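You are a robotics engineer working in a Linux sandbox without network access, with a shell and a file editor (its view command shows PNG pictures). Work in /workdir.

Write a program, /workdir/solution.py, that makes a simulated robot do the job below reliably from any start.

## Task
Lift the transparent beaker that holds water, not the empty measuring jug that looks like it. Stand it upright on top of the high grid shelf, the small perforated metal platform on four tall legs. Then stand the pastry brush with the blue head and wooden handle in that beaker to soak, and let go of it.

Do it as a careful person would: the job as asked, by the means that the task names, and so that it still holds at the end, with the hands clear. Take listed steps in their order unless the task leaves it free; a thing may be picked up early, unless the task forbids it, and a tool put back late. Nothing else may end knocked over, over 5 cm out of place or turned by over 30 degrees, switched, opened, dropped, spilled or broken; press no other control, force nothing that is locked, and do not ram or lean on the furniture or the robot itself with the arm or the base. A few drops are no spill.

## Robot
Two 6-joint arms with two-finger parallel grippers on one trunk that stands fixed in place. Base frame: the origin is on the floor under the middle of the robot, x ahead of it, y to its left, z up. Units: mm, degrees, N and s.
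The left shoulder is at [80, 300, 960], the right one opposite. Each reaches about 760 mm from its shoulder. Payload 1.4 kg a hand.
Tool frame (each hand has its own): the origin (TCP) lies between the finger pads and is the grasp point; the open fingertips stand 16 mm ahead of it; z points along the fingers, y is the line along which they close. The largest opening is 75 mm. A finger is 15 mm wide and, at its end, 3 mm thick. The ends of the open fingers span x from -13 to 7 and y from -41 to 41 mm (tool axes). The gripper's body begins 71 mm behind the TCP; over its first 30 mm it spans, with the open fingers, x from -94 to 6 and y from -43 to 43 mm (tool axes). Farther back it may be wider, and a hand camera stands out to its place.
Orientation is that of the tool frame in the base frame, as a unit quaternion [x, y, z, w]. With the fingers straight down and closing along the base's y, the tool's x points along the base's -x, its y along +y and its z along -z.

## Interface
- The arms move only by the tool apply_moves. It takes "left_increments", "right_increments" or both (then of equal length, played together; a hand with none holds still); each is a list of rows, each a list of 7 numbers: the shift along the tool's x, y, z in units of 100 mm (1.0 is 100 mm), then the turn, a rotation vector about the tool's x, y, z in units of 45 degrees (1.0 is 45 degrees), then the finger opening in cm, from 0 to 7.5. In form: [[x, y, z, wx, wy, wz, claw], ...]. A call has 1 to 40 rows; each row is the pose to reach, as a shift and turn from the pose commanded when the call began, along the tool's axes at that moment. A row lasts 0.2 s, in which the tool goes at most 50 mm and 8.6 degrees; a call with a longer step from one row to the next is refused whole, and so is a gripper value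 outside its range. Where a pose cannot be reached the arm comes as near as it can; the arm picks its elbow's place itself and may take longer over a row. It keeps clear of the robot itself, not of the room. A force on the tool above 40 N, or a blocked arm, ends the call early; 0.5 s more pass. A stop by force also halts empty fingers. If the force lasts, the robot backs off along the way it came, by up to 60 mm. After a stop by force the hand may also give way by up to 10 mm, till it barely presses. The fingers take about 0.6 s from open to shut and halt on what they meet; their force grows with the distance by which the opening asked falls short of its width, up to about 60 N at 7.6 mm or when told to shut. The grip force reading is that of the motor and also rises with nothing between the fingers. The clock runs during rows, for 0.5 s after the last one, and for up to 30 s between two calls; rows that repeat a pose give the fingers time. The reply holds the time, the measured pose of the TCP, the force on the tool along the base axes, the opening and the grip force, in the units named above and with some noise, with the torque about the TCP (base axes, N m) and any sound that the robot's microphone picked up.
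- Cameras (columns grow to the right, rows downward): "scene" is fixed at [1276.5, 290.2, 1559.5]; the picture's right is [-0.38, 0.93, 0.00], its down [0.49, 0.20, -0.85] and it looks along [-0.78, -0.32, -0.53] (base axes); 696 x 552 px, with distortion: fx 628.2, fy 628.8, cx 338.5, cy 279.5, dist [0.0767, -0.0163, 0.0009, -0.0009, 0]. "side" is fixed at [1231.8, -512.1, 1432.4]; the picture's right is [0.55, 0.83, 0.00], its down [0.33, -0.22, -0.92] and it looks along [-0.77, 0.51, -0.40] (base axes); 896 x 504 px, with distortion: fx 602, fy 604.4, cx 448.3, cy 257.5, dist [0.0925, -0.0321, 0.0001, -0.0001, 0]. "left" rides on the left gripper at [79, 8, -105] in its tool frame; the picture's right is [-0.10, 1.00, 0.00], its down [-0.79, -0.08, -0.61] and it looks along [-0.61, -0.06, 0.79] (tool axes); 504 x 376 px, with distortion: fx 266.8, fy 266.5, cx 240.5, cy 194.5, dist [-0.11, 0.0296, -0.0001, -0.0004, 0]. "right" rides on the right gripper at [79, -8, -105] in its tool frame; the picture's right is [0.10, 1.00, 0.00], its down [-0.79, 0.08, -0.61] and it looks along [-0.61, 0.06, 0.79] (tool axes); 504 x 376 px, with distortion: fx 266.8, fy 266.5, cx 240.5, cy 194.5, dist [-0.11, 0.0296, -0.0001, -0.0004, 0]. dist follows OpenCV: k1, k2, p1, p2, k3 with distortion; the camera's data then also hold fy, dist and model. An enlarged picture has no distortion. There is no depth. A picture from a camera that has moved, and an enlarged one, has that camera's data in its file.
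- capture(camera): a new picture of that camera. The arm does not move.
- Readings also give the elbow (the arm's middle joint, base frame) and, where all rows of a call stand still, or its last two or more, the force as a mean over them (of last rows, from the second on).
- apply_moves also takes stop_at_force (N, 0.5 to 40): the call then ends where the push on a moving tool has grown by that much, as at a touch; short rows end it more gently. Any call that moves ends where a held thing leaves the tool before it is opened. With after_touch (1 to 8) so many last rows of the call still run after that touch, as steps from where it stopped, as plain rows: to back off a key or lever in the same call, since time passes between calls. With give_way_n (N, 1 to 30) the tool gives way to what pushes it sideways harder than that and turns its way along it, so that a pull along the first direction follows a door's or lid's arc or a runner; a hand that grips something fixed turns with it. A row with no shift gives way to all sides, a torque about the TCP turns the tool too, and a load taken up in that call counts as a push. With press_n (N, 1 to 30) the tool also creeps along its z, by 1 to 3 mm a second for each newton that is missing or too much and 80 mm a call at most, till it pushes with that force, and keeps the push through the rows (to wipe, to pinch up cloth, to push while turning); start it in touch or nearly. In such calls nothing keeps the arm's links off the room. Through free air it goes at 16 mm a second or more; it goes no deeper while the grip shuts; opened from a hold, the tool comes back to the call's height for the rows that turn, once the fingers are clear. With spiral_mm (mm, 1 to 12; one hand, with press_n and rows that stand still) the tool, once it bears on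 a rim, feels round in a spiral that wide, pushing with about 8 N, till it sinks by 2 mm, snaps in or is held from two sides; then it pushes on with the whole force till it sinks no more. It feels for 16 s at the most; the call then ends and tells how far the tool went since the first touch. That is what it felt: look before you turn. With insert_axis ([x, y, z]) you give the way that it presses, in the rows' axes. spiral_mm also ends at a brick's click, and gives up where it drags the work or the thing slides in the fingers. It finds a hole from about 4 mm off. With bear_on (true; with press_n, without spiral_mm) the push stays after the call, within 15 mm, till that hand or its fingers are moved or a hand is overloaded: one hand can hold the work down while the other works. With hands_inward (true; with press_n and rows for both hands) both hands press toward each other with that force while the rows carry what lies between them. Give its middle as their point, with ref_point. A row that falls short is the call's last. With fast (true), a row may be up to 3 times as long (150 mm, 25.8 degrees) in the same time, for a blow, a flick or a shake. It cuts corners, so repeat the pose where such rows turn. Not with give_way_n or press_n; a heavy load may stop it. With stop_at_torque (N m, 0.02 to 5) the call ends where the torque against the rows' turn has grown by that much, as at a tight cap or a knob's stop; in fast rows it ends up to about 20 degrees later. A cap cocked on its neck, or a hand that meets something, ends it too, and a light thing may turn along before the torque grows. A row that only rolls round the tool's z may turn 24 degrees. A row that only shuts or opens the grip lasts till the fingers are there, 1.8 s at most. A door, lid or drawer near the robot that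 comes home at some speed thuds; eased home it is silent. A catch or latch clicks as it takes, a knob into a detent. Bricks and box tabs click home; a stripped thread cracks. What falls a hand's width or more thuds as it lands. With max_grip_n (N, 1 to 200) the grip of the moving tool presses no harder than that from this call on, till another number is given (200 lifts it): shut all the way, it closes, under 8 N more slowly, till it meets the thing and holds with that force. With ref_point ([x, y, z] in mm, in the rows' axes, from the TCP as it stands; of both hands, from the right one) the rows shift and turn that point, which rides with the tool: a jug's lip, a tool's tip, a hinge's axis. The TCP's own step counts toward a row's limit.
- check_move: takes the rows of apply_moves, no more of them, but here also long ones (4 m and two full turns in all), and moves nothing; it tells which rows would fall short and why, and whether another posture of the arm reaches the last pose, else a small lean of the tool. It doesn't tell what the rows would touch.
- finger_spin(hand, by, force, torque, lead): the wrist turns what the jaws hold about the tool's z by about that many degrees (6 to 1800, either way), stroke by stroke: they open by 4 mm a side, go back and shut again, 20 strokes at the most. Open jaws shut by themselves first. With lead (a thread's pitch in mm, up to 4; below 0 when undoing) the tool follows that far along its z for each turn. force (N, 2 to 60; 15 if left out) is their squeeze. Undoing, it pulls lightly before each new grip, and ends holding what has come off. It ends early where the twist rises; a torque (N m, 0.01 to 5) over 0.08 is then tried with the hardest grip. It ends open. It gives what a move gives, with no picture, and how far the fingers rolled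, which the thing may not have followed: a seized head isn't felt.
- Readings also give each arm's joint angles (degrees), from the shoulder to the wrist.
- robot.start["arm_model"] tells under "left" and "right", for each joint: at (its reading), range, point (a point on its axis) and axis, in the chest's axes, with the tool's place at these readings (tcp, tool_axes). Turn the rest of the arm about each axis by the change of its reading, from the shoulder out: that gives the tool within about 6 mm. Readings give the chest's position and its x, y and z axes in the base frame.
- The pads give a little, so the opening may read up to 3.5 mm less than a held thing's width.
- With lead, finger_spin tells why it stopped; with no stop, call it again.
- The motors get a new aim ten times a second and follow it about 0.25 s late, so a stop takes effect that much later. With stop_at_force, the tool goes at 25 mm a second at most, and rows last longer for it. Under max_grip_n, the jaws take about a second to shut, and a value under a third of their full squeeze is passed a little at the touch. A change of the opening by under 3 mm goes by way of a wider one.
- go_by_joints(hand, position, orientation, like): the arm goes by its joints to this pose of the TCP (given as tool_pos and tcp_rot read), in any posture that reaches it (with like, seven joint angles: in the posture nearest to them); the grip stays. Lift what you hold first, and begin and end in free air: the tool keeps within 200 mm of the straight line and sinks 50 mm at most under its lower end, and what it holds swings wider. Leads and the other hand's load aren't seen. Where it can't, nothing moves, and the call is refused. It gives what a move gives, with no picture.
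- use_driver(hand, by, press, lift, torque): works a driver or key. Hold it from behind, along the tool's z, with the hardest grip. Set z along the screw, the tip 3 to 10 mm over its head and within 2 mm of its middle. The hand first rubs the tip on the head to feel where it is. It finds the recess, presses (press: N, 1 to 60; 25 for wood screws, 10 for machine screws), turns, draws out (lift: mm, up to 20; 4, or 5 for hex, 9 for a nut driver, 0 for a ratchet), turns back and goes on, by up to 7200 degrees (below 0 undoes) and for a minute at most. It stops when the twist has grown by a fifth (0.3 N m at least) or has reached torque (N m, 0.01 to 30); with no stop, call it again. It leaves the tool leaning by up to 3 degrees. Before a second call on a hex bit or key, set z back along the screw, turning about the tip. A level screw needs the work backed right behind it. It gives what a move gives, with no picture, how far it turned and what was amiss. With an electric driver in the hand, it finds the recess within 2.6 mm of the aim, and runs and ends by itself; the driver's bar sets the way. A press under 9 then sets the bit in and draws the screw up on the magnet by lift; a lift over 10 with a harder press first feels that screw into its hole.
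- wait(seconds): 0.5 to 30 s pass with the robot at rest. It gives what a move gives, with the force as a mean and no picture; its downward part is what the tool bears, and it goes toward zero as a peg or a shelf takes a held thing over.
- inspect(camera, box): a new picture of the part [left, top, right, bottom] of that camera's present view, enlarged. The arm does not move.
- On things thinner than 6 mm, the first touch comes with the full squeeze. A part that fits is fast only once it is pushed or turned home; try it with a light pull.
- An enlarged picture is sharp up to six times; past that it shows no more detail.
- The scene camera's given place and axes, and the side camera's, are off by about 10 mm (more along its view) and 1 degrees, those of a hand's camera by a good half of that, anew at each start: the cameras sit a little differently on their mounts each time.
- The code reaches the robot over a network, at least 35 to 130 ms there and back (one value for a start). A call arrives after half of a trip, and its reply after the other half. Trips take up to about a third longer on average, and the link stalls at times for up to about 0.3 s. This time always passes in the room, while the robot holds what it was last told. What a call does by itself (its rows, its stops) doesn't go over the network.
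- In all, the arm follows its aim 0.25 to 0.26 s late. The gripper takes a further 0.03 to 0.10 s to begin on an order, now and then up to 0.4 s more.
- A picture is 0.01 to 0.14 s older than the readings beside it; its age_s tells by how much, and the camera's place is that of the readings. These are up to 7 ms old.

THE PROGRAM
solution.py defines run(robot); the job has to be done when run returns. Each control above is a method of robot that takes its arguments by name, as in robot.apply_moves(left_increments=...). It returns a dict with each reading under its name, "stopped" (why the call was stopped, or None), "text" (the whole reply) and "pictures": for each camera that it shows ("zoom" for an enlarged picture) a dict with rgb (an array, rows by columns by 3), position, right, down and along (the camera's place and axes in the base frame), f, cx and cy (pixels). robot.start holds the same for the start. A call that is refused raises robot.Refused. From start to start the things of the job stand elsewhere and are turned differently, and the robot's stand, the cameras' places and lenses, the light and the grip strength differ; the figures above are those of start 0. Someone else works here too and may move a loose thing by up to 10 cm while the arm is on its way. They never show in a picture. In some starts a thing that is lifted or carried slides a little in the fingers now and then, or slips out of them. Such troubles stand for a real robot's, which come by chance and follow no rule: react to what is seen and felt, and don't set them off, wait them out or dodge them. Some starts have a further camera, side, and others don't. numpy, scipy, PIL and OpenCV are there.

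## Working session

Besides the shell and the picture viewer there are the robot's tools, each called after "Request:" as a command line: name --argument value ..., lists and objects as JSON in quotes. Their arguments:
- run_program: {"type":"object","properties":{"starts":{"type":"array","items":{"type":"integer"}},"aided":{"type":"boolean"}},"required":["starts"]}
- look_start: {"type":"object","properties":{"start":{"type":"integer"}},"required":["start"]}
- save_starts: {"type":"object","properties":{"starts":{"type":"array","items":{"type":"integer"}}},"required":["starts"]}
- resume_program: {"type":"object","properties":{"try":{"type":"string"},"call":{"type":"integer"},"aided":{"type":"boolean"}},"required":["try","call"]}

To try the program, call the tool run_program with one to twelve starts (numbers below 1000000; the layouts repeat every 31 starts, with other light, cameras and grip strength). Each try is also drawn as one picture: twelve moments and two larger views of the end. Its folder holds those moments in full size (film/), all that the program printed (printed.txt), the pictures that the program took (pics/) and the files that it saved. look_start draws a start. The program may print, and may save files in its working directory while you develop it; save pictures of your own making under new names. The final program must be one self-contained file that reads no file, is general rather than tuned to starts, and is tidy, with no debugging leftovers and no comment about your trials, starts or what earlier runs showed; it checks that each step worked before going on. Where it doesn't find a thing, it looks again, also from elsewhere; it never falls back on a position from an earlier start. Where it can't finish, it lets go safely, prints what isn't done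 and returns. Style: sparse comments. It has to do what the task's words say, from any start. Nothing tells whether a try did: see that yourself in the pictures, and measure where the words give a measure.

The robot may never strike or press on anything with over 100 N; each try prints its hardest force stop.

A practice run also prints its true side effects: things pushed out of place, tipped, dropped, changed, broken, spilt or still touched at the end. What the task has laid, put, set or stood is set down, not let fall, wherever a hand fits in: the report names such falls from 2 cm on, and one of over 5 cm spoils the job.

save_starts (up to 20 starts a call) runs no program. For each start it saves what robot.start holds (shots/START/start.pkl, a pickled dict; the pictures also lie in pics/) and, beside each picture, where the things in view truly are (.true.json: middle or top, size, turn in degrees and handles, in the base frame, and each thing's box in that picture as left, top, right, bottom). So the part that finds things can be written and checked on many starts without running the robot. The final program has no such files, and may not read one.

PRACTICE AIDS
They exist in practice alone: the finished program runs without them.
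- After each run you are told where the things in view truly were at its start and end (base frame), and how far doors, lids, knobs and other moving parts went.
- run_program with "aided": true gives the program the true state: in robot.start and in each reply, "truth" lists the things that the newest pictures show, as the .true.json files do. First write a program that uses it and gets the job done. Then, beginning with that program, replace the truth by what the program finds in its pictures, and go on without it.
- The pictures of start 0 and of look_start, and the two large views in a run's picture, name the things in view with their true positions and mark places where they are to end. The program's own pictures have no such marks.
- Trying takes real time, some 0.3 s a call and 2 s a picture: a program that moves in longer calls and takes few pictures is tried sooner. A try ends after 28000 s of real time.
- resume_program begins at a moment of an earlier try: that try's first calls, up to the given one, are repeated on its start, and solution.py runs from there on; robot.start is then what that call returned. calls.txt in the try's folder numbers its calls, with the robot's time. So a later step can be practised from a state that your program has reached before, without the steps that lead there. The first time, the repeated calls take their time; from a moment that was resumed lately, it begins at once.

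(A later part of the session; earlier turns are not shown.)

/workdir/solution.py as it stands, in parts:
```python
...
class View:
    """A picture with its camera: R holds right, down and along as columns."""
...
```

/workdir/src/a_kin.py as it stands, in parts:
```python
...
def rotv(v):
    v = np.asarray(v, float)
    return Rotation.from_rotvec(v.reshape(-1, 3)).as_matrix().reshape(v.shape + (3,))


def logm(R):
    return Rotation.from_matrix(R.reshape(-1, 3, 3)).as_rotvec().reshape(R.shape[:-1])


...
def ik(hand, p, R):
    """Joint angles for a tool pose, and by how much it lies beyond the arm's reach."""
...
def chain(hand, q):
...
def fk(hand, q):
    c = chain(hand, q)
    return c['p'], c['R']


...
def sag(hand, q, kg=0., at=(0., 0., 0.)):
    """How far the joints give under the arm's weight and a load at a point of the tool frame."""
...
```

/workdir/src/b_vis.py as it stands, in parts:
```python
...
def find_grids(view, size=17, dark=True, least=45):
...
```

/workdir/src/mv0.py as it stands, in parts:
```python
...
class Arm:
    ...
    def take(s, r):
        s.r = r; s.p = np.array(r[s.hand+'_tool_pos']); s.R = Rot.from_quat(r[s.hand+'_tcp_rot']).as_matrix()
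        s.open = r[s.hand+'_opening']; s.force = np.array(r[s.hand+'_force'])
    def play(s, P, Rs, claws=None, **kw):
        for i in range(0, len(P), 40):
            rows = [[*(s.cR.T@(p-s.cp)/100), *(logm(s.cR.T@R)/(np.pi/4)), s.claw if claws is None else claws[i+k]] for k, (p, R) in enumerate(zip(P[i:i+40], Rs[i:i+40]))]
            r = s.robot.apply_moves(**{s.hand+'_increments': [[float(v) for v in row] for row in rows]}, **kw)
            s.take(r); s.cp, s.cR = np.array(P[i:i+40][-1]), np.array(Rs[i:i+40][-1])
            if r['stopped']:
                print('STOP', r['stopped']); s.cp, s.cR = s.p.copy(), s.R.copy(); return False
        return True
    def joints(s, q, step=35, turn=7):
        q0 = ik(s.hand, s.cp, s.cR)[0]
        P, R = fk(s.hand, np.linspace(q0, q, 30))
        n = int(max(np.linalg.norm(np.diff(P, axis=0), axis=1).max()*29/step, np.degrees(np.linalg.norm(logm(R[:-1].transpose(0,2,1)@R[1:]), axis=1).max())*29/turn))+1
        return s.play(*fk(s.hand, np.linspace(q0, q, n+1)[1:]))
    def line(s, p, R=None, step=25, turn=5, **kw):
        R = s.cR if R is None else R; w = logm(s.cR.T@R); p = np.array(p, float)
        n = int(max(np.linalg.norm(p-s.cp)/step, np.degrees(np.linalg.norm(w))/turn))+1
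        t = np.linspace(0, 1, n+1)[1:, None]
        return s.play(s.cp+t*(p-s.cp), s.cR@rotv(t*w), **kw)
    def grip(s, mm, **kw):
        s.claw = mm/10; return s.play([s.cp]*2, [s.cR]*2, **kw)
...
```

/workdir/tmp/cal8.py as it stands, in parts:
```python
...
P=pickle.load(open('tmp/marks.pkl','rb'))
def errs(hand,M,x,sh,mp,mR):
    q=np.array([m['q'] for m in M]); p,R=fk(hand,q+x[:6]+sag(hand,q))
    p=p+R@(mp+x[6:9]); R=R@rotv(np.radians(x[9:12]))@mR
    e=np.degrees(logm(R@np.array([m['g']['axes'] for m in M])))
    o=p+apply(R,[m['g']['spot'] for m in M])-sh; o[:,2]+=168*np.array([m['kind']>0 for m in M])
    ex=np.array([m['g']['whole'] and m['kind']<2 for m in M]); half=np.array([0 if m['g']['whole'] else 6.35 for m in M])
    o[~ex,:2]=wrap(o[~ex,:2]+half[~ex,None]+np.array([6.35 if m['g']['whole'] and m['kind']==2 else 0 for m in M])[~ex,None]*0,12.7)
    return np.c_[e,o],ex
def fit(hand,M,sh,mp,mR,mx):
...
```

Request:
run_program --starts '[12]' --aided true

```text
start 12: the program crashed; ended at 7 s after 5 calls; force stops 0; side effects: none; picture: runs/006_start12/film.png
truly, at the start (base frame, mm): transparent beaker middle [687.0, 45.0, 928.0], turned 0.0 degrees; high grid shelf top [581.0, -152.0, 1041.0], turned 0.0 degrees; pastry brush middle [617.0, 230.0, 866.0], turned 75.0 degrees; beaker top [700.0, 45.0, 877.0], turned 0.0 degrees; measuring cup middle [707.0, 396.0, 877.0], turned 0.0 degrees; measuring cup middle [771.0, 208.0, 875.0], turned 63.0 degrees; measuring cup middle [778.0, 213.0, 882.0], turned 63.0 degrees
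truly, at the end (base frame, mm): transparent beaker middle [687.0, 45.0, 928.0], turned 0.0 degrees; high grid shelf top [581.0, -152.0, 1041.0], turned 0.0 degrees; pastry brush middle [617.0, 230.0, 866.0], turned 75.0 degrees; beaker top [700.0, 45.0, 877.0], turned 0.0 degrees; measuring cup middle [707.0, 396.0, 877.0], turned 0.0 degrees; measuring cup middle [778.0, 213.0, 882.0], turned 63.0 degrees; measuring cup middle [771.0, 208.0, 875.0], turned 63.0 degrees; screwdriver middle [908.0, 275.0, 928.0], turned 0.0 degrees
Traceback (most recent call last):
  File "solution.py", line 384, in run
    p=np.array(r[hand+'_tool_pos']); R=Rotation.from_quat(r[hand+'_tcp_rot']).as_matrix()
               ~^^^^^^^^^^^^^^^^^^
KeyError: 'right_tool_pos'
```

```bash
cd /workdir && python3 - <<'EOF'
s=open('solution.py').read()
s=s.replace("            p=np.array(r[hand+'_tool_pos']); R=Rotation.from_quat(r[hand+'_tcp_rot']).as_matrix()\n            v=View(r['pictures'][hand]); log.append((k,r['time'],p,R,r['pictures'][hand]))","            log.append((k,r.get('time',w),np.round(r['pictures'][hand]['position'],1),0,r['pictures'][hand]))\n        r=robot.wait(seconds=.5); p=np.array(r[hand+'_tool_pos']); R=Rotation.from_quat(r[hand+'_tcp_rot']).as_matrix(); v=View(log[-1][-1]); print('mount',R.T@(v.p-p),(R.T@v.R).round(4).ravel())")
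open('solution.py','w').write(s)
EOF
```

```text
(no output)
```

Request:
run_program --starts '[12]' --aided true

```text
start 12: the program ran to its end; ended at 54 s after 53 calls; force stops 0; side effects: none; picture: runs/007_start12/film.png
truly, at the start (base frame, mm): transparent beaker middle [687.0, 45.0, 928.0], turned 0.0 degrees; high grid shelf top [581.0, -152.0, 1041.0], turned 0.0 degrees; pastry brush middle [617.0, 230.0, 866.0], turned 75.0 degrees; beaker top [700.0, 45.0, 877.0], turned 0.0 degrees; measuring cup middle [707.0, 396.0, 877.0], turned 0.0 degrees; measuring cup middle [771.0, 208.0, 875.0], turned 63.0 degrees; measuring cup middle [778.0, 213.0, 882.0], turned 63.0 degrees
truly, at the end (base frame, mm): transparent beaker middle [687.0, 45.0, 928.0], turned 0.0 degrees; high grid shelf top [581.0, -152.0, 1041.0], turned 0.0 degrees; pastry brush middle [617.0, 230.0, 866.0], turned 75.0 degrees; beaker top [700.0, 45.0, 877.0], turned 0.0 degrees; measuring cup middle [707.0, 396.0, 877.0], turned 0.0 degrees; measuring cup middle [778.0, 213.0, 882.0], turned 63.0 degrees; measuring cup middle [771.0, 208.0, 875.0], turned 63.0 degrees; screwdriver middle [908.0, 275.0, 928.0], turned 0.0 degrees
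9.56561064   -8.01345895 -103.90951871] [ 0.0976 -0.7875 -0.6086  0.9952  0.0765  0.0606 -0.0011 -0.6116  0.7912]
0 0 [ 485.3  -90.1 1107.5] [-10.61   7.64   1.74] [682.  -33.5 804.6] 78 0.042
0 0 [ 486.3  -89.5 1105.6] [-10.87   7.85   1.7 ] [668.6 -34.9 803.7] 77 0.045
0 0.1 [ 488.   -88.  1098.7] [-11.64   8.79   1.73] [676.8 -38.4 794.1] 72 0.048
0 0.2 [ 488.1  -87.8 1100.1] [-11.31   8.4    1.7 ] [678.5 -36.4 803.7] 74 0.026
0 0.3 [ 488.6  -87.1 1101.1] [-10.57   7.52   1.73] [684.  -31.  812.4] 79 0.018
0 0.5 [ 488.5  -87.4 1101.3] [-8.43  5.16  1.8 ] [699.  -28.6 839.1] 107 0.019
0 1 [ 488.6  -87.3 1099.8] [-6.38  2.93  1.86] [712.2 -14.5 863.3] 116 0.031
0 2 [ 488.6  -87.3 1099.9] [-6.39  2.96  1.85] [712.2 -14.5 863.3] 114 0.018
1 0.1 [ 340.5 -180.4 1236.1] [ 0.78 -3.46  1.31] [ 613.8 -140.7  945.4] 130 0.041
1 0.2 [ 340.4 -180.7 1235.5] [ 0.05 -2.74  1.37] [ 609.9 -145.5  933.9] 130 0.02
1 0.3 [ 340.1 -180.7 1235.3] [-1.58 -1.43  1.32] [ 602.2 -155.7  916.8] 132 0.021
1 0.5 [ 340.2 -180.7 1235.2] [-4.05  0.66  1.27] [ 589.8 -172.4  892.3] 130 0.032
1 1 [ 340.3 -180.7 1237.6] [-7.19  3.23  1.18] [ 573.2 -195.   863.8] 130 0.041
1 2 [ 340.4 -180.7 1237.8] [-7.24  3.25  1.16] [ 573.2 -195.1  864. ] 129 0.025
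2 0 [ 436.9  115.4 1100.8] [-9.6   8.19  2.61] [680.7  29.  796.5] 138 0.048
2 0 [ 438.2  116.1 1096.6] [-9.95  8.71  2.62] [678.7  27.3 792.4] 139 0.028
2 0.1 [ 438.2  116.3 1091.2] [-10.34   9.23   2.64] [675.9  25.7 789.5] 142 0.041
2 0.2 [ 438.8  116.6 1099.4] [-9.35  7.8   2.6 ] [684.   31.5 803.4] 139 0.043
2 0.3 [ 438.9  116.9 1097.8] [-7.91  6.07  2.65] [695.   42.5 823. ] 137 0.021
2 0.5 [ 438.9  116.9 1098. ] [-5.86  3.56  2.73] [709.4  56.3 851.4] 142 0.022
2 1 [ 439.   116.7 1095.8] [-4.85  2.32  2.79] [716.6  63.4 866.1] 140 0.044
2 2 [ 439.   116.7 1095.9] [-4.85  2.31  2.78] [716.6  63.5 866.1] 139 0.048
3 0.2 [ 373.5  -37.8 1159.6] [-0.36 -5.4   3.17] [ 621.  -140.6  949.8] 120 0.051
3 0.3 [ 373.5  -37.8 1160.1] [-1.24 -3.61  3.1 ] [ 617.4 -139.8  931.1] 128 0.042
3 0.5 [ 373.5  -37.8 1159.9] [-2.67 -0.61  3.02] [ 600.7 -149.7  901.5] 127 0.043
3 1 [ 374.   -37.5 1162.7] [-4.63  3.33  2.87] [ 575.6 -164.9  862.5] 131 0.042
3 2 [ 374.1  -37.5 1162.9] [-4.62  3.33  2.89] [ 575.6 -165.   862.6] 130 0.026
4 0 [ 517.7  -38.2 1133.4] [-5.33  0.66  2.87] [826.1  95.3 840.8] 45 0.018
4 0.1 [ 518.   -37.8 1134.2] [-4.91  0.28  2.86] [828.6  99.1 848.8] 45 0.034
4 0.2 [ 518.3  -37.8 1132. ] [-5.76  1.71  2.93] [742.5  78.7 863.1] 84 0.026
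```

```bash
cd /workdir && cat runs/007_start12/printed.txt
```

```text
mount [  79.10795706   -7.33439714 -103.63246474] [ 0.0972 -0.7871 -0.6091  0.9953  0.0762  0.0603 -0.001  -0.612   0.7908]
STOP stopped in row 7 (right hand): the arm was blocked; the commanded pose is now the measured one
mount [  79.06971444   -7.61160131 -103.84885066] [ 0.0979 -0.7869 -0.6093  0.9952  0.0762  0.0614 -0.0019 -0.6123  0.7906]
mount [  78.85347267   -8.00482404 -103.62042578] [ 9.760e-02 -7.869e-01 -6.093e-01  9.952e-01  7.750e-02  5.930e-02
  6.000e-04 -6.121e-01  7.908e-01]
STOP stopped in row 7 (right hand): the arm was blocked; the commanded pose is now the measured one
mount [  79.09968118   -8.25595033 -103.85870075] [ 9.770e-02 -7.866e-01 -6.097e-01  9.952e-01  7.700e-02  6.020e-02
 -4.000e-04 -6.127e-01  7.903e-01]
mount [  79.56561064   -8.01345895 -103.90951871] [ 0.0976 -0.7875 -0.6086  0.9952  0.0765  0.0606 -0.0011 -0.6116  0.7912]
0 0 [ 485.3  -90.1 1107.5] [-10.61   7.64   1.74] [682.  -33.5 804.6] 78 0.042
0 0 [ 486.3  -89.5 1105.6] [-10.87   7.85   1.7 ] [668.6 -34.9 803.7] 77 0.045
0 0.1 [ 488.   -88.  1098.7] [-11.64   8.79   1.73] [676.8 -38.4 794.1] 72 0.048
0 0.2 [ 488.1  -87.8 1100.1] [-11.31   8.4    1.7 ] [678.5 -36.4 803.7] 74 0.026
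0 0.3 [ 488.6  -87.1 1101.1] [-10.57   7.52   1.73] [684.  -31.  812.4] 79 0.018
0 0.5 [ 488.5  -87.4 1101.3] [-8.43  5.16  1.8 ] [699.  -28.6 839.1] 107 0.019
0 1 [ 488.6  -87.3 1099.8] [-6.38  2.93  1.86] [712.2 -14.5 863.3] 116 0.031
0 2 [ 488.6  -87.3 1099.9] [-6.39  2.96  1.85] [712.2 -14.5 863.3] 114 0.018
1 0.1 [ 340.5 -180.4 1236.1] [ 0.78 -3.46  1.31] [ 613.8 -140.7  945.4] 130 0.041
1 0.2 [ 340.4 -180.7 1235.5] [ 0.05 -2.74  1.37] [ 609.9 -145.5  933.9] 130 0.02
1 0.3 [ 340.1 -180.7 1235.3] [-1.58 -1.43  1.32] [ 602.2 -155.7  916.8] 132 0.021
1 0.5 [ 340.2 -180.7 1235.2] [-4.05  0.66  1.27] [ 589.8 -172.4  892.3] 130 0.032
1 1 [ 340.3 -180.7 1237.6] [-7.19  3.23  1.18] [ 573.2 -195.   863.8] 130 0.041
1 2 [ 340.4 -180.7 1237.8] [-7.24  3.25  1.16] [ 573.2 -195.1  864. ] 129 0.025
2 0 [ 436.9  115.4 1100.8] [-9.6   8.19  2.61] [680.7  29.  796.5] 138 0.048
2 0 [ 438.2  116.1 1096.6] [-9.95  8.71  2.62] [678.7  27.3 792.4] 139 0.028
2 0.1 [ 438.2  116.3 1091.2] [-10.34   9.23   2.64] [675.9  25.7 789.5] 142 0.041
2 0.2 [ 438.8  116.6 1099.4] [-9.35  7.8   2.6 ] [684.   31.5 803.4] 139 0.043
2 0.3 [ 438.9  116.9 1097.8] [-7.91  6.07  2.65] [695.   42.5 823. ] 137 0.021
2 0.5 [ 438.9  116.9 1098. ] [-5.86  3.56  2.73] [709.4  56.3 851.4] 142 0.022
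2 1 [ 439.   116.7 1095.8] [-4.85  2.32  2.79] [716.6  63.4 866.1] 140 0.044
2 2 [ 439.   116.7 1095.9] [-4.85  2.31  2.78] [716.6  63.5 866.1] 139 0.048
3 0.2 [ 373.5  -37.8 1159.6] [-0.36 -5.4   3.17] [ 621.  -140.6  949.8] 120 0.051
3 0.3 [ 373.5  -37.8 1160.1] [-1.24 -3.61  3.1 ] [ 617.4 -139.8  931.1] 128 0.042
3 0.5 [ 373.5  -37.8 1159.9] [-2.67 -0.61  3.02] [ 600.7 -149.7  901.5] 127 0.043
3 1 [ 374.   -37.5 1162.7] [-4.63  3.33  2.87] [ 575.6 -164.9  862.5] 131 0.042
3 2 [ 374.1  -37.5 1162.9] [-4.62  3.33  2.89] [ 575.6 -165.   862.6] 130 0.026
4 0 [ 517.7  -38.2 1133.4] [-5.33  0.66  2.87] [826.1  95.3 840.8] 45 0.018
4 0.1 [ 518.   -37.8 1134.2] [-4.91  0.28  2.86] [828.6  99.1 848.8] 45 0.034
4 0.2 [ 518.3  -37.8 1132. ] [-5.76  1.71  2.93] [742.5  78.7 863.1] 84 0.026
```

```bash
cd /workdir && cat src/a_kin.py src/b_vis.py > solution.py && sed 's/Rot\.from/Rotation.from/' src/mv0.py >> solution.py && cat >> solution.py <<'EOF'
import time
def run(robot):
    np.set_printoptions(suppress=True,precision=2,linewidth=200)
    hand='left'; a=Arm(robot,hand); log=[]
    a.line(a.cp+[-40,0,60]); a.joints(np.array([0,-5,80,70,0,0.])); a.grip(0)
    def go(q,speed):
        q0=ik(hand,a.cp,a.cR)[0]; n=int(np.ceil(np.abs(q-q0).max()/speed/.2))
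        t=a.r['time']; ok=a.play(*fk(hand,np.linspace(q0,q,n+1)[1:])); return n*.2+.5,a.r['time']-t
    def see():
        v=View(robot.capture(camera=hand)['pictures'][hand]); gs=find_grids(v)
        g=max([g for g in gs if (v.p+v.R@g.spot)[2]<980],key=lambda g:len(g.points),default=None)
        return np.r_[np.degrees(logm(v.R@g.axes)),(v.p+v.R@g.spot)[2]] if g else np.zeros(4)
    q=np.array([-25,28,80,30,0,-90.]); go(q,10); robot.wait(seconds=3); ref=see(); print(ref)
    for d in ([0,-35,0,0,0,0],[0,0,-35,0,0,0],[0,0,0,-35,0,0],[35,0,0,0,0,0],[0,-30,30,0,0,0],[0,22,-44,22,0,0],[0,0,0,0,35,0]):
        for speed in (10,18,26):
            go(q+d,10); a.take(robot.wait(seconds=2))
            t=go(q,speed); j=np.array(a.r[hand+'_joint angles']); e=see()-ref
            a.take(robot.wait(seconds=3))
            print(d,speed,np.array(t),'now',e,'later',see()-ref if speed==26 else '','dj',j-a.r[hand+'_joint angles'])
EOF
```

```text
(no output)
```

Request:
run_program --starts '[12]' --aided true

```text
start 12: the program ran to its end; ended at 302 s after 119 calls; force stops 0; side effects: none; picture: runs/008_start12/film.png
truly, at the start (base frame, mm): transparent beaker middle [687.0, 45.0, 928.0], turned 0.0 degrees; high grid shelf top [581.0, -152.0, 1041.0], turned 0.0 degrees; pastry brush middle [617.0, 230.0, 866.0], turned 75.0 degrees; beaker top [700.0, 45.0, 877.0], turned 0.0 degrees; measuring cup middle [707.0, 396.0, 877.0], turned 0.0 degrees; measuring cup middle [771.0, 208.0, 875.0], turned 63.0 degrees; measuring cup middle [778.0, 213.0, 882.0], turned 63.0 degrees
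truly, at the end (base frame, mm): transparent beaker middle [687.0, 45.0, 928.0], turned 0.0 degrees; high grid shelf top [581.0, -152.0, 1041.0], turned 0.0 degrees; pastry brush middle [617.0, 230.0, 866.0], turned 75.0 degrees; beaker top [700.0, 45.0, 877.0], turned 0.0 degrees; measuring cup middle [778.0, 213.0, 882.0], turned 63.0 degrees; measuring cup middle [771.0, 208.0, 875.0], turned 63.0 degrees; screwdriver middle [908.0, 275.0, 928.0], turned 0.0 degrees; measuring cup middle [707.0, 396.0, 877.0], turned 0.0 degrees
truly, parts that move: wax paper box lid turns from 0 (shut) to 130 (open) degrees: 18.6 at the start, 18.6 to 18.6 on the way, 18.6 at the end
[  1.33   3.81  -0.91 849.63]
[0, -35, 0, 0, 0, 0] 10 [4.1 4.2] now [ 0.11 -0.05  0.22  0.4 ] later  dj [ 0.   0.   0.   0.1 -0.1  0.   0. ]
[0, -35, 0, 0, 0, 0] 18 [2.5 2.6] now [ 0.07 -0.04  0.16  0.26] later  dj [-0.1  0.   0.  -0.1  0.   0.   0. ]
[0, -35, 0, 0, 0, 0] 26 [1.9 1.9] now [ 0.1  -0.01  0.04  0.43] later [0.07 0.   0.07 0.39] dj [0.1 0.  0.  0.  0.  0.  0. ]
[0, 0, -35, 0, 0, 0] 10 [4.1 4.2] now [ 0.04 -0.04  0.19  0.22] later  dj [0. 0. 0. 0. 0. 0. 0.]
[0, 0, -35, 0, 0, 0] 18 [2.5 2.5] now [ 0.07 -0.03  0.13  0.21] later  dj [ 0.  -0.1  0.  -0.1  0.   0.   0. ]
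[0, 0, -35, 0, 0, 0] 26 [1.9 1.9] now [ 0.11 -0.03  0.16  0.05] later [0.09 0.03 0.12 0.04] dj [0.  0.  0.  0.  0.  0.1 0. ]
[0, 0, 0, -35, 0, 0] 10 [4.1 4.1] now [0.04 0.01 0.08 0.32] later  dj [0.  0.  0.  0.  0.  0.  0.1]
[0, 0, 0, -35, 0, 0] 18 [2.5 2.6] now [ 0.13 -0.04  0.2   0.21] later  dj [0.  0.  0.  0.  0.  0.1 0. ]
[0, 0, 0, -35, 0, 0] 26 [1.9 2.2] now [0.15 0.01 0.05 0.13] later [ 0.1  -0.04  0.07  0.49] dj [0.  0.  0.  0.  0.  0.1 0. ]
[35, 0, 0, 0, 0, 0] 10 [4.1 4.2] now [ 0.01 -0.03  0.05  0.88] later  dj [-0.1  0.   0.   0.   0.   0.   0. ]
[35, 0, 0, 0, 0, 0] 18 [2.5 2.6] now [ 0.09 -0.05  0.13  0.83] later  dj [0. 0. 0. 0. 0. 0. 0.]
[35, 0, 0, 0, 0, 0] 26 [1.9 2. ] now [ 0.11 -0.08  0.21  0.81] later [ 0.09 -0.07  0.17  0.7 ] dj [-0.1  0.   0.   0.   0.   0.   0. ]
[0, -30, 30, 0, 0, 0] 10 [3.5 3.6] now [ 0.03 -0.03  0.24  0.56] later  dj [0. 0. 0. 0. 0. 0. 0.]
[0, -30, 30, 0, 0, 0] 18 [2.3 2.4] now [0.06 0.01 0.27 0.25] later  dj [0.  0.  0.  0.1 0.  0.  0. ]
[0, -30, 30, 0, 0, 0] 26 [1.7 1.7] now [ 0.04 -0.08  0.08  0.89] later [ 0.08 -0.04  0.15  0.46] dj [0.1 0.  0.  0.2 0.  0.  0. ]
[0, 22, -44, 22, 0, 0] 10 [5.1 5.2] now [-0.03 -0.08  0.17  1.43] later  dj [ 0.   0.1  0.  -0.1  0.   0.1  0. ]
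[0, 22, -44, 22, 0, 0] 18 [3.1 3.2] now [-0.01 -0.09  0.15  0.81] later  dj [ 0.   0.   0.  -0.1  0.   0.   0. ]
[0, 22, -44, 22, 0, 0] 26 [2.3 2.4] now [ 0.01 -0.06  0.18  1.17] later [-0.01 -0.04  0.16  0.78] dj [0. 0. 0. 0. 0. 0. 0.]
[0, 0, 0, 0, 35, 0] 10 [4.1 4.2] now [-0.03  0.01  0.11  0.89] later  dj [0. 0. 0. 0. 0. 0. 0.]
[0, 0, 0, 0, 35, 0] 18 [2.5 2.6] now [-0.01 -0.03  0.06  0.67] later  dj [0.  0.  0.  0.1 0.  0.  0. ]
[0, 0, 0, 0, 35, 0] 26 [1.9 2.2] now [-0.02  0.01  0.16  0.71] later [-0.01 -0.04  0.2   0.9 ] dj [-0.1  0.   0.   0.   0.   0.1  0. ]
```

```bash
cd /workdir && cat runs/008_start12/printed.txt
```

```text
[  1.33   3.81  -0.91 849.63]
[0, -35, 0, 0, 0, 0] 10 [4.1 4.2] now [ 0.11 -0.05  0.22  0.4 ] later  dj [ 0.   0.   0.   0.1 -0.1  0.   0. ]
[0, -35, 0, 0, 0, 0] 18 [2.5 2.6] now [ 0.07 -0.04  0.16  0.26] later  dj [-0.1  0.   0.  -0.1  0.   0.   0. ]
[0, -35, 0, 0, 0, 0] 26 [1.9 1.9] now [ 0.1  -0.01  0.04  0.43] later [0.07 0.   0.07 0.39] dj [0.1 0.  0.  0.  0.  0.  0. ]
[0, 0, -35, 0, 0, 0] 10 [4.1 4.2] now [ 0.04 -0.04  0.19  0.22] later  dj [0. 0. 0. 0. 0. 0. 0.]
[0, 0, -35, 0, 0, 0] 18 [2.5 2.5] now [ 0.07 -0.03  0.13  0.21] later  dj [ 0.  -0.1  0.  -0.1  0.   0.   0. ]
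[0, 0, -35, 0, 0, 0] 26 [1.9 1.9] now [ 0.11 -0.03  0.16  0.05] later [0.09 0.03 0.12 0.04] dj [0.  0.  0.  0.  0.  0.1 0. ]
[0, 0, 0, -35, 0, 0] 10 [4.1 4.1] now [0.04 0.01 0.08 0.32] later  dj [0.  0.  0.  0.  0.  0.  0.1]
[0, 0, 0, -35, 0, 0] 18 [2.5 2.6] now [ 0.13 -0.04  0.2   0.21] later  dj [0.  0.  0.  0.  0.  0.1 0. ]
[0, 0, 0, -35, 0, 0] 26 [1.9 2.2] now [0.15 0.01 0.05 0.13] later [ 0.1  -0.04  0.07  0.49] dj [0.  0.  0.  0.  0.  0.1 0. ]
[35, 0, 0, 0, 0, 0] 10 [4.1 4.2] now [ 0.01 -0.03  0.05  0.88] later  dj [-0.1  0.   0.   0.   0.   0.   0. ]
[35, 0, 0, 0, 0, 0] 18 [2.5 2.6] now [ 0.09 -0.05  0.13  0.83] later  dj [0. 0. 0. 0. 0. 0. 0.]
[35, 0, 0, 0, 0, 0] 26 [1.9 2. ] now [ 0.11 -0.08  0.21  0.81] later [ 0.09 -0.07  0.17  0.7 ] dj [-0.1  0.   0.   0.   0.   0.   0. ]
[0, -30, 30, 0, 0, 0] 10 [3.5 3.6] now [ 0.03 -0.03  0.24  0.56] later  dj [0. 0. 0. 0. 0. 0. 0.]
[0, -30, 30, 0, 0, 0] 18 [2.3 2.4] now [0.06 0.01 0.27 0.25] later  dj [0.  0.  0.  0.1 0.  0.  0. ]
[0, -30, 30, 0, 0, 0] 26 [1.7 1.7] now [ 0.04 -0.08  0.08  0.89] later [ 0.08 -0.04  0.15  0.46] dj [0.1 0.  0.  0.2 0.  0.  0. ]
[0, 22, -44, 22, 0, 0] 10 [5.1 5.2] now [-0.03 -0.08  0.17  1.43] later  dj [ 0.   0.1  0.  -0.1  0.   0.1  0. ]
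[0, 22, -44, 22, 0, 0] 18 [3.1 3.2] now [-0.01 -0.09  0.15  0.81] later  dj [ 0.   0.   0.  -0.1  0.   0.   0. ]
[0, 22, -44, 22, 0, 0] 26 [2.3 2.4] now [ 0.01 -0.06  0.18  1.17] later [-0.01 -0.04  0.16  0.78] dj [0. 0. 0. 0. 0. 0. 0.]
[0, 0, 0, 0, 35, 0] 10 [4.1 4.2] now [-0.03  0.01  0.11  0.89] later  dj [0. 0. 0. 0. 0. 0. 0.]
[0, 0, 0, 0, 35, 0] 18 [2.5 2.6] now [-0.01 -0.03  0.06  0.67] later  dj [0.  0.  0.  0.1 0.  0.  0. ]
[0, 0, 0, 0, 35, 0] 26 [1.9 2.2] now [-0.02  0.01  0.16  0.71] later [-0.01 -0.04  0.2   0.9 ] dj [-0.1  0.   0.   0.   0.   0.1  0. ]
```

```bash
cd /workdir && cat runs/007_start12/calls.txt | head -60 | tr '\n' ';'; cat runs/005_start12/calls.txt | tail -50 | tr '\n' ';'; cat runs/005_start*/printed.txt; python3 - <<'EOF'
exec(open('src/a_kin.py').read())
np.set_printoptions(suppress=True,precision=1,linewidth=200)
for q in ([40,53,27,53,-33,-45],[48,0,98,35,-53,-87],[36,50,31,51,-6,81],[22,5,91,38,0,92],[45,53,30,61,-19,-80]):
    c=chain('right',q); print(c['p'],c['wrist'],c['elbow'])
EOF
```

```text
1 1.2 s apply_moves;2 2.9 s apply_moves;3 4.7 s apply_moves;4 7.8 s apply_moves;5 7.8 s capture;6 7.9 s capture;7 8.1 s capture;8 8.4 s capture;9 8.7 s capture;10 9.3 s capture;11 10.3 s capture;12 12.7 s capture;13 13.7 s wait;14 16.2 s apply_moves;15 16.3 s capture;16 16.4 s capture;17 16.5 s capture;18 16.8 s capture;19 17.2 s capture;20 17.8 s capture;21 18.8 s capture;22 20.9 s capture;23 22.0 s wait;24 27.7 s apply_moves;25 27.9 s capture;26 28.0 s capture;27 28.2 s capture;28 28.4 s capture;29 28.8 s capture;30 29.4 s capture;31 30.4 s capture;32 32.5 s capture;33 33.6 s wait;34 36.1 s apply_moves;35 36.1 s capture;36 36.2 s capture;37 36.4 s capture;38 36.6 s capture;39 37.0 s capture;40 37.6 s capture;41 38.6 s capture;42 40.7 s capture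;43 41.8 s wait;44 47.9 s apply_moves;45 48.0 s capture;46 48.1 s capture;47 48.2 s capture;48 48.5 s capture;49 48.9 s capture;50 49.5 s capture;51 50.5 s capture;52 52.6 s capture;53 53.7 s wait;49 79.6 s apply_moves;50 80.8 s apply_moves;51 82.6 s apply_moves;52 83.9 s apply_moves;53 86.7 s apply_moves;54 86.8 s capture;55 107.3 s apply_moves;56 107.4 s capture;57 112.0 s apply_moves;58 112.0 s capture;59 118.4 s apply_moves;60 118.4 s capture;61 120.4 s apply_moves;62 120.5 s capture;63 126.9 s apply_moves;64 127.0 s capture;65 132.0 s apply_moves;66 132.0 s capture;67 134.8 s apply_moves;68 134.8 s capture;69 137.2 s apply_moves;70 137.3 s capture;71 140.3 s apply_moves;72 140.4 s capture;73 143.1 s apply_moves;74 143.1 s capture;75 150.1 s apply_moves;76 150.2 s capture;77 152.2 s apply_moves;78 152.3 s capture;79 158.1 s apply_moves;80 158.2 s capture;81 160.4 s apply_moves;82 160.5 s capture;83 168.6 s apply_moves;84 168.6 s capture;85 170.7 s apply_moves;86 170.8 s capture;87 174.5 s apply_moves;88 174.6 s capture;89 176.8 s apply_moves;90 176.8 s capture;91 178.9 s apply_moves;92 179.0 s capture;93 181.2 s apply_moves;94 181.3 s capture;95 184.5 s apply_moves;96 184.5 s capture;97 185.7 s apply_moves;98 189.8 s apply_moves;[ 582.8  -13.9 1063.5] [ 455.1   31.5 1170.1] [ 236.8 -151.6 1118.9]
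[ 427.  -130.9 1152.7] [ 277.5  -58.4 1198.9] [  73.4 -285.1 1224. ]
[ 555.9   92.2 1058.7] [ 472.4   -0.4 1177.8] [ 239.8 -169.4 1129.7]
[ 476.6  -84.2 1091. ] [ 380.9 -170.3 1205.7] [  99.9 -283.9 1223. ]
[ 543.4   48.7 1027.9] [ 420.7   60.7 1148.4] [ 223.2 -136.8 1118.9]
```

View /workdir/runs/007_start12/film.png

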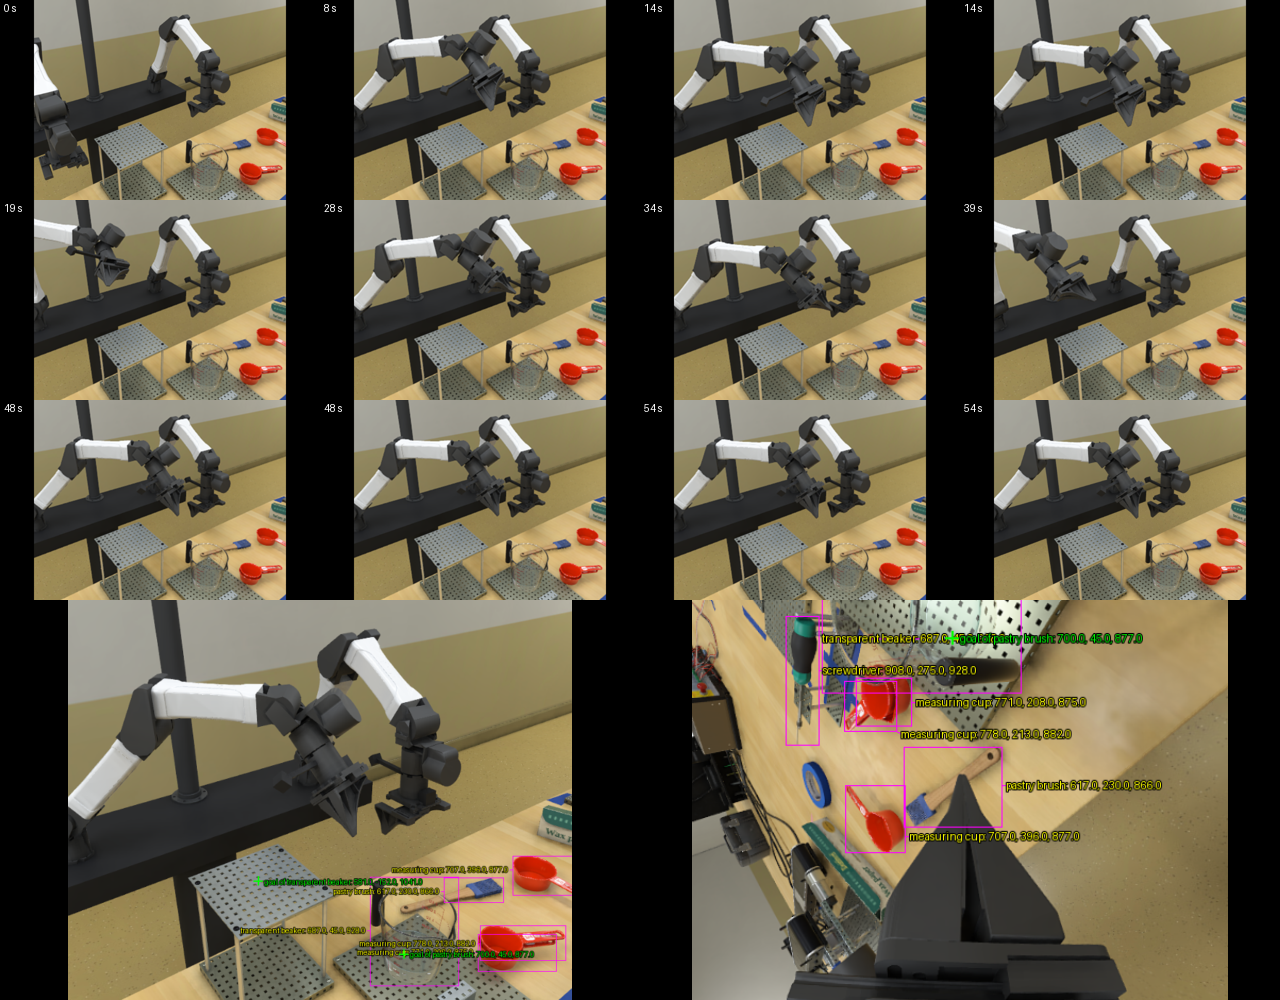

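```bash
cd /workdir && ls runs/007_start12/film runs/007_start12/pics | head -30; cat > tmp/cal9.py <<'EOF'
import sys; sys.path.insert(0,'.'); sys.path.insert(0,'tmp')
from cal8 import *
for key in ((12,'right'),(5,'right'),(12,'left'),(2,'left')):
    sh,mp,mR,mx,M=P[key]; hand=key[1]
    x=fit(hand,M,sh,mp,mR,mx); r,ex=errs(hand,M,x,sh,mp,mR); seen=set(); print(key,x)
    for m,e,w in sorted(zip(M,r,ex),key=lambda t:(t[0]['q'][2],-len(t[0]['g']['points']))):
        if m['k'] in seen or m['g']['rms']>.3: continue
        seen.add(m['k']); q=m['q']; p0,R0=fk(hand,q); p,R=fk(hand,q+x[:6]+sag(hand,q))
        Rm=rotv(np.radians(x[9:12]))@mR; spot=p+R@(mp+x[6:9])+R@Rm@m['g']['spot']-e[3:]
        Rt=m['g']['axes'].T@Rm.T; pt=spot-Rt@(mp+mx+Rm@m['g']['spot'])
        qt,over=ik(hand,pt,Rt)
        print(m['k'],q.round(0),'dp',(pt-p0).round(1),'dR',np.degrees(logm(Rt@R0.T)).round(1),'dq',(qt-q).round(1),'over %.1f'%over)
EOF
python3 tmp/cal9.py
```

```text
runs/007_start12/film:
00_0s.png
01_8s.png
02_14s.png
03_14s.png
04_19s.png
05_28s.png
06_34s.png
07_39s.png
08_48s.png
09_48s.png
10_54s.png
11_54s.png

runs/007_start12/pics:
000_left.json
000_left.png
000_right.json
000_right.png
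000_scene.json
000_scene.png
000_side.json
000_side.png
006_right.json
006_right.png
007_right.json
007_right.png
008_right.json
008_right.png
009_right.json
(12, 'right') [ 1.17 -4.09  3.82 -5.27 -0.82  4.04 -6.82 -6.09  2.08 -0.59 -0.55  0.83]
25 [36. 50. 31. 51. -6. 81.] dp [-9.3  4.  13.7] dR [ 4.5 -2.1 -2.1] dq [  1.   -8.8  16.1 -11.1  -0.9   3.8] over -21.1
23 [ 42.  46.  31.  59. -23.  75.] dp [-9.1  9.6 18.4] dR [ 5.8 -2.9 -1.9] dq [ 1.4 -7.6 12.8 -9.6 -0.9  4.3] over -17.2
35 [ 48.  52.  34.  49. -42. -70.] dp [-14.6  16.5   0.8] dR [ 5.7 -3.1 -1.6] dq [ 2.4 -2.8  6.3 -6.3 -1.9  5.1] over -14.0
41 [ 42.  42.  39.  66. -22. -82.] dp [-11.1   9.2  15.1] dR [ 6.1 -4.2 -2.5] dq [ 1.7 -6.4  9.8 -8.8 -1.1  4.8] over -23.7
38 [ 30.  20.  54.  66. -32. -73.] dp [-12.3   5.1   5.3] dR [ 5.5 -4.8 -1.9] dq [ 1.4 -5.7  8.2 -6.9 -0.6  4.7] over -45.2
32 [ 12.   3.  72.  55.  16. -57.] dp [-11.5   4.3  13.9] dR [ 3.4 -3.1 -2. ] dq [ 1.  -4.8  4.7 -4.8 -0.7  4.1] over -76.1
22 [-1. -1. 84. 63. 27. 65.] dp [-5.5  1.1 15.2] dR [ 1.9 -3.  -2.4] dq [-0.1 -4.   2.6 -3.1  0.2  3.4] over -101.5
42 [ 38.  -4.  89.  41. -32. -76.] dp [-15.9   6.6   8.3] dR [ 5.9 -3.9 -1.2] dq [ 2.8 -3.9  4.  -4.3 -2.1  4.8] over -119.2
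26 [22.  5. 90. 38. -0. 92.] dp [-15.7   1.5 -13.1] dR [ 2.3  0.8 -2. ] dq [ 1.2 -3.9  7.5 -3.8 -0.7  3.9] over -133.1
28 [ 38.  -6.  91.  32. -48. -87.] dp [-17.5   1.7   6.7] dR [ 6.1 -5.1 -0.7] dq [ 2.4 -4.   4.3 -5.  -2.1  4.1] over -124.9
33 [  45.   21.   91.    8.  -25. -103.] dp [-13.6   1.6   9.9] dR [ 5.7 -2.3 -1.2] dq [ 1.5 -2.9  4.4 -5.5 -1.3  3.7] over -126.8
24 [ 31.  -5.  95.  32. -35. -68.] dp [-14.9   5.8   9.3] dR [ 5.6 -4.7 -1. ] dq [ 2.2 -4.1  3.9 -4.2 -1.6  4.3] over -135.0
40 [ 48.   0.  98.  35. -53. -87.] dp [-21.6  -2.7 -29.8] dR [ 2.5 -0.9 -1.1] dq [ 2.7 -3.1  9.2 -4.1 -2.1  5.6] over -161.6
30 [  34.   -0.  107.   11.  -27. -103.] dp [-17.4  -1.2   1. ] dR [ 5.1 -2.9 -1.1] dq [ 1.6 -4.   5.9 -5.4 -1.3  3.9] over -181.2
(5, 'right') [ 0.99 -2.73  2.38 -4.02 -1.34  0.07 -0.39 -3.29 -8.76  0.27 -0.66  0.54]
22 [ 23.  25.  38.  76. -34.  87.] dp [-5.8  6.7  9.8] dR [ 0.4 -3.5  0.1] dq [ 1.6 -4.7  7.2 -5.7 -1.8  0.5] over -19.0
43 [ 41.  39.  41.  59. -31. -19.] dp [-8.4  6.8  7.7] dR [ 1.1 -3.2 -0.1] dq [ 1.7 -4.4  7.5 -5.9 -2.2  0.5] over -23.4
42 [ 17.  29.  43.  69. -26.  64.] dp [-4.2  7.1  9.4] dR [ 0.1 -3.6  0.2] dq [ 1.5 -4.7  7.2 -5.8 -1.6  0.3] over -26.0
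29 [ 44.  46.  44.  60. -36. -43.] dp [-8.4  6.7  4.9] dR [ 1.1 -3.2  0.1] dq [ 1.6 -4.1  7.5 -6.1 -2.1  0.7] over -28.0
37 [12. 35. 45. 53. 17. 62.] dp [-6.   4.1 10.1] dR [-0.3 -3.6 -0.2] dq [ 1.  -4.8  7.2 -5.7 -1.6 -0.1] over -28.1
31 [ 23.  35.  49.  48.  -5. -98.] dp [-6.8  2.4 12.6] dR [ 0.3 -3.7 -0.3] dq [ 1.  -4.6  7.4 -6.4 -1.8 -0.1] over -34.7
41 [ 38.  35.  52.  48. -31.  77.] dp [-7.4  8.9  9.9] dR [ 0.8 -3.   0.1] dq [ 1.7 -2.7  4.3 -4.3 -2.1  0.2] over -34.5
33 [ 43.  43.  53.  41. -55. -70.] dp [-11.6   4.    6.4] dR [ 1.1 -3.3  0.1] dq [ 1.4 -3.8  7.  -6.5 -2.  -0.1] over -41.1
32 [  4.   9.  56.  73.  -7. -36.] dp [-5.3  1.3  8.9] dR [-0.3 -3.9  0.1] dq [ 0.6 -4.6  5.5 -4.8 -0.7 -0.1] over -44.7
36 [  6.   4.  60.  71. -10. -94.] dp [-8.1 -0.4 10.7] dR [ 0.2 -4.3 -0. ] dq [ 0.2 -4.8  5.6 -5.1 -0.4 -0. ] over -51.9
40 [  7.  -8.  66.  79. -14.  59.] dp [-5.6  3.7 10.1] dR [-0.2 -3.9  0.3] dq [ 1.6 -3.4  2.7 -3.  -1.4  0.4] over -57.6
35 [ 42.  33.  66.  35. -30. -91.] dp [-9.   3.5  9.2] dR [ 1.  -3.3 -0.2] dq [ 1.4 -2.9  5.  -5.2 -2.2 -0.1] over -62.8
30 [ 22.   7.  68.  59. -20. -90.] dp [-4.2  5.8 13.9] dR [ 0.2 -3.2  0. ] dq [ 1.6 -1.6  0.8 -2.1 -1.8  0.2] over -57.6
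26 [ 33.  -3.  85.  67. -46. -78.] dp [-10.6   2.9   7.7] dR [ 1.3 -4.   0. ] dq [ 2.1 -3.3  2.9 -2.5 -2.   1.6] over -104.2
39 [ 38.  22.  89.  11. -35. 103.] dp [-8.9  6.4 13.5] dR [ 0.9 -3.   0.1] dq [ 1.6 -1.9  2.3 -3.4 -1.9 -0.3] over -112.7
34 [ 31.  -4.  92.  54. -48. -67.] dp [-9.   5.   9.8] dR [ 0.7 -3.5  0.2] dq [ 2.1 -2.5  1.7 -1.7 -2.1  1.1] over -121.4
28 [ 14.  -8.  97.  37. -23. -81.] dp [-9.7  1.4 11.6] dR [ 0.4 -4.2 -0.1] dq [ 1.  -3.8  3.5 -3.8 -1.3  0. ] over -141.7
24 [ 15.  -9. 101.  22. -18. -68.] dp [-11.    1.8  13. ] dR [ 0.4 -3.9 -0.2] dq [ 1.2 -3.6  3.2 -3.6 -1.5 -0.1] over -153.9
(12, 'left') [-0.45 -2.28  1.26 -4.33  0.86 -0.53 -4.04 -3.84  7.35 -0.02 -0.2  -0.1 ]
7 [-29.  46.  39.  67.   1.  56.] dp [ 5.  -6.3 10. ] dR [-1.7 -3.9  0.7] dq [-0.6 -3.3  5.4 -6.2  1.1 -0.9] over -17.9
18 [-12.  41.  40.  72. -20. -43.] dp [ 7.6 -2.5  7.4] dR [-0.4 -3.9  0.3] dq [-0.3 -2.5  3.7 -5.2  0.7 -0.3] over -17.1
20 [-17.  35.  49.  63.   2. -17.] dp [ 8.6 -5.2 10.4] dR [-1.  -4.1  0.4] dq [-0.5 -1.8  2.2 -4.5  0.7 -0.5] over -27.5
8 [-22.  37.  55.  68.  -5. -82.] dp [ 8.1 -4.6  8.4] dR [-0.9 -4.1  0.2] dq [-0.4 -2.   2.5 -4.7  0.9 -0.3] over -37.6
15 [-16.  31.  57.  49. -10.  42.] dp [ 5.5 -5.4 13.8] dR [-1.  -4.   0.5] dq [-0.6 -1.9  2.2 -4.5  0.9 -0.7] over -39.9
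17 [-13.  37.  59.  48. -32. -66.] dp [ 5.5 -3.   9. ] dR [-0.4 -3.8  0.4] dq [-0.4 -1.7  2.  -4.4  0.9 -0.3] over -43.2
19 [-27.  34.  65.  41.  -3. -38.] dp [ 7.1 -5.1 12.5] dR [-1.5 -3.7  0.5] dq [-0.4 -1.5  1.5 -4.   0.9 -0.5] over -54.6
5 [-14.  28.  70.  44. -27. -59.] dp [ 6.  -3.2 10.1] dR [-0.5 -3.8  0.5] dq [-0.4 -1.5  1.4 -4.   0.9 -0.4] over -64.3
10 [-16.  25.  71.  37. -16. -48.] dp [ 5.6 -3.4 14. ] dR [-0.8 -3.8  0.6] dq [-0.4 -1.4  1.1 -3.7  1.  -0.5] over -65.1
12 [-32.  26.  71.  32.  14.  63.] dp [-11.6  -5.1  14.8] dR [-2.3 -3.7  0.7] dq [-1.6 -4.2  5.5 -5.2  1.8 -1.3] over -75.5
3 [-23.  23.  73.  40.   7. -67.] dp [ 5.  -4.8 15.8] dR [-1.4 -3.8  0.3] dq [-0.5 -1.5  1.1 -3.6  0.7 -0.4] over -70.2
4 [-22.  28.  79.  18. -20. -96.] dp [ 1.6 -3.  14.9] dR [-1.3 -3.6  0.5] dq [-0.4 -1.5  1.5 -4.   0.9 -0.4] over -84.4
16 [-16.  16.  83.  26. -11.  76.] dp [ 1.7 -4.  16.9] dR [-1.2 -3.8  0.6] dq [-0.6 -1.6  1.4 -3.9  1.  -0.8] over -94.8
13 [-37.  23.  84.  45.  25.  86.] dp [ 3.1 -6.6 10.7] dR [-2.4 -3.8  0.5] dq [-0.7 -1.4  1.4 -4.   0.9 -0.9] over -97.2
21 [ -28.   23.   87.   28.   -5. -102.] dp [ 5.3 -1.7 14.3] dR [-1.5 -3.7  0.8] dq [-0.2 -1.6  1.6 -4.1  1.  -0.4] over -104.8
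6 [-19.  17.  87.  25.   0. -86.] dp [ 4.5 -0.8 17.1] dR [-1.2 -3.7  0.6] dq [-0.1 -1.4  0.8 -3.3  0.6 -0.3] over -103.1
2 [-29.  19.  88.  31.   5.  58.] dp [-8.2 -5.7 13.5] dR [-1.9 -3.7  0.7] dq [-1.5 -3.8  4.4 -4.5  1.7 -1.5] over -115.6
1 [-14.  20.  91.  34. -17. -65.] dp [ 7.6 -1.1 11.1] dR [-0.6 -3.9  0.7] dq [-0.1 -1.5  1.3 -3.8  0.8 -0.5] over -115.1
0 [ -9.  21.  98.   7. -39. -66.] dp [ 4.  -0.2 12.4] dR [-0.5 -3.8  0.8] dq [-0.1 -1.4  1.2 -3.9  0.9 -0.5] over -135.7
14 [-20.   8. 102.  22.   7. -89.] dp [ 3.4 -2.5 17.2] dR [-1.3 -3.8  0.4] dq [-0.4 -1.6  0.9 -3.2  0.7 -0.4] over -146.7
11 [-15.  17. 102.  29. -25. -78.] dp [ 5.8 -2.3  9.6] dR [-0.5 -4.   0.4] dq [-0.3 -1.6  1.4 -3.9  0.8 -0.3] over -148.5
9 [ -35.   15.  105.    0.   26. -101.] dp [ 0.2 -0.6 18.7] dR [-2.4 -3.4  0.5] dq [-0.3 -1.6  1.3 -3.6  0.7 -0.4] over -160.1
(2, 'left') [ 0.04  1.23 -2.96  5.66  1.29  3.71  0.31 -2.58 -3.8  -0.51 -0.5   0.08]
16 [-30.  54.  32.  67.  -7. -87.] dp [-18.   10.7 -18.6] dR [ 4.9  2.8 -2.8] dq [-0.4 -0.8  3.2  2.8  1.6  3.4] over -9.0
7 [-37.  49.  32.  70.   9.  61.] dp [ -9.9  14.4 -16.5] dR [ 6.   3.4 -2.6] dq [ 0.1 -0.2  3.1  2.9  1.2  3.6] over -9.3
20 [-43.  49.  36.  48.  34. -97.] dp [ -5.2  12.3 -21.8] dR [ 7.5  3.4 -1.3] dq [ 0.2  2.9 -4.2  6.7  1.2  3.9] over -6.6
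5 [-49.  51.  39.  50.  31.  56.] dp [ -0.7  11.8 -11.2] dR [ 7.4  2.4 -1.8] dq [ 0.3  2.3 -2.7  5.4  1.2  4.1] over -10.1
14 [-31.  46.  45.  51.  -5. -94.] dp [-10.2   6.6 -19.8] dR [ 5.5  2.6 -2.3] dq [-0.4  2.7 -3.9  6.5  1.7  3.5] over -14.7
3 [-34.  43.  46.  57.   6.  47.] dp [ -6.   10.8 -13.1] dR [ 5.5  2.9 -2.4] dq [ 0.   2.3 -2.5  5.3  1.3  3.6] over -17.2
17 [ -35.   48.   47.   46.   -3. -104.] dp [-12.8  17.7   2.7] dR [ 3.8 -0.7 -2. ] dq [ 0.4 -4.4  5.4  0.8  1.3  4.1] over -29.3
21 [-19.  42.  58.  24. -13. -87.] dp [ -4.7   2.6 -24.9] dR [ 5.1  3.3 -0.9] dq [-0.4  2.6 -3.5  6.4  1.8  3.3] over -32.5
15 [-41.  39.  61.  48.  26.  95.] dp [ -1.3   6.7 -11.7] dR [ 6.5  3.5 -2.2] dq [ 0.2  2.8 -3.5  5.9  1.1  3.8] over -37.4
4 [-36.  41.  65.  25.  -2. -95.] dp [ -3.2   8.6 -23.3] dR [ 6.4  2.3 -1.4] dq [ 0.1  2.8 -4.1  7.   1.6  3.7] over -42.8
18 [-21.  35.  71.  39. -15. -82.] dp [ -9.7   3.5 -17.9] dR [ 4.4  3.1 -2.2] dq [-0.5  2.3 -2.7  5.6  1.6  3.1] over -57.4
10 [-38.  29.  74.  36.   9.  57.] dp [ -2.4   9.3 -12.7] dR [ 6.1  2.4 -2. ] dq [ 0.1  2.2 -2.4  5.2  1.2  3.7] over -64.4
0 [ -11.   38.   74.   35.  -48. -100.] dp [ -4.1  -0.7 -14.9] dR [ 2.8  1.9 -1.2] dq [-0.4  1.9 -2.3  4.8  1.6  2.7] over -65.1
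19 [-34.  28.  79.  27.   0.  70.] dp [ -2.4   7.4 -16.8] dR [ 5.7  2.5 -1.7] dq [ 0.   2.3 -2.3  5.2  1.3  3.6] over -75.4
11 [ -26.   25.   82.   33.    3. -103.] dp [ -9.8   3.9 -20.3] dR [ 5.3  3.7 -2.3] dq [-0.5  2.2 -2.3  5.6  1.5  3.4] over -83.4
1 [-20.  32.  84.  18. -26. -77.] dp [ -4.4   4.  -20. ] dR [ 4.4  2.5 -1.2] dq [-0.2  2.2 -2.6  5.7  1.6  3.2] over -87.8
13 [-46.  34.  86.   9.  28. 102.] dp [ 14.8   4.5 -14.9] dR [ 7.4  2.4 -1.3] dq [ 1.4  4.3 -5.8  6.1  0.3  5. ] over -83.1
6 [-27.  27.  94.   8.  -3. -93.] dp [ -6.    3.7 -23.3] dR [ 5.7  3.  -1.5] dq [-0.4  2.1 -2.4  5.8  1.6  3.5] over -113.8
8 [ -43.   24.   94.   -1.   38. -103.] dp [  0.8   5.6 -24.5] dR [ 7.8  3.7 -0.4] dq [ 0.2  2.3 -2.7  5.9  1.1  4. ] over -114.9
9 [-17.  23.  95.  16. -14. -87.] dp [ -7.6   1.  -20.4] dR [ 4.4  3.3 -1.6] dq [-0.7  2.  -2.1  5.3  1.8  3. ] over -119.2
12 [-40.  24. 101.  -5.  22.  94.] dp [  2.1   4.2 -17. ] dR [ 7.   2.8 -0.9] dq [ 0.3  2.2 -2.2  5.   1.   4. ] over -136.6
```

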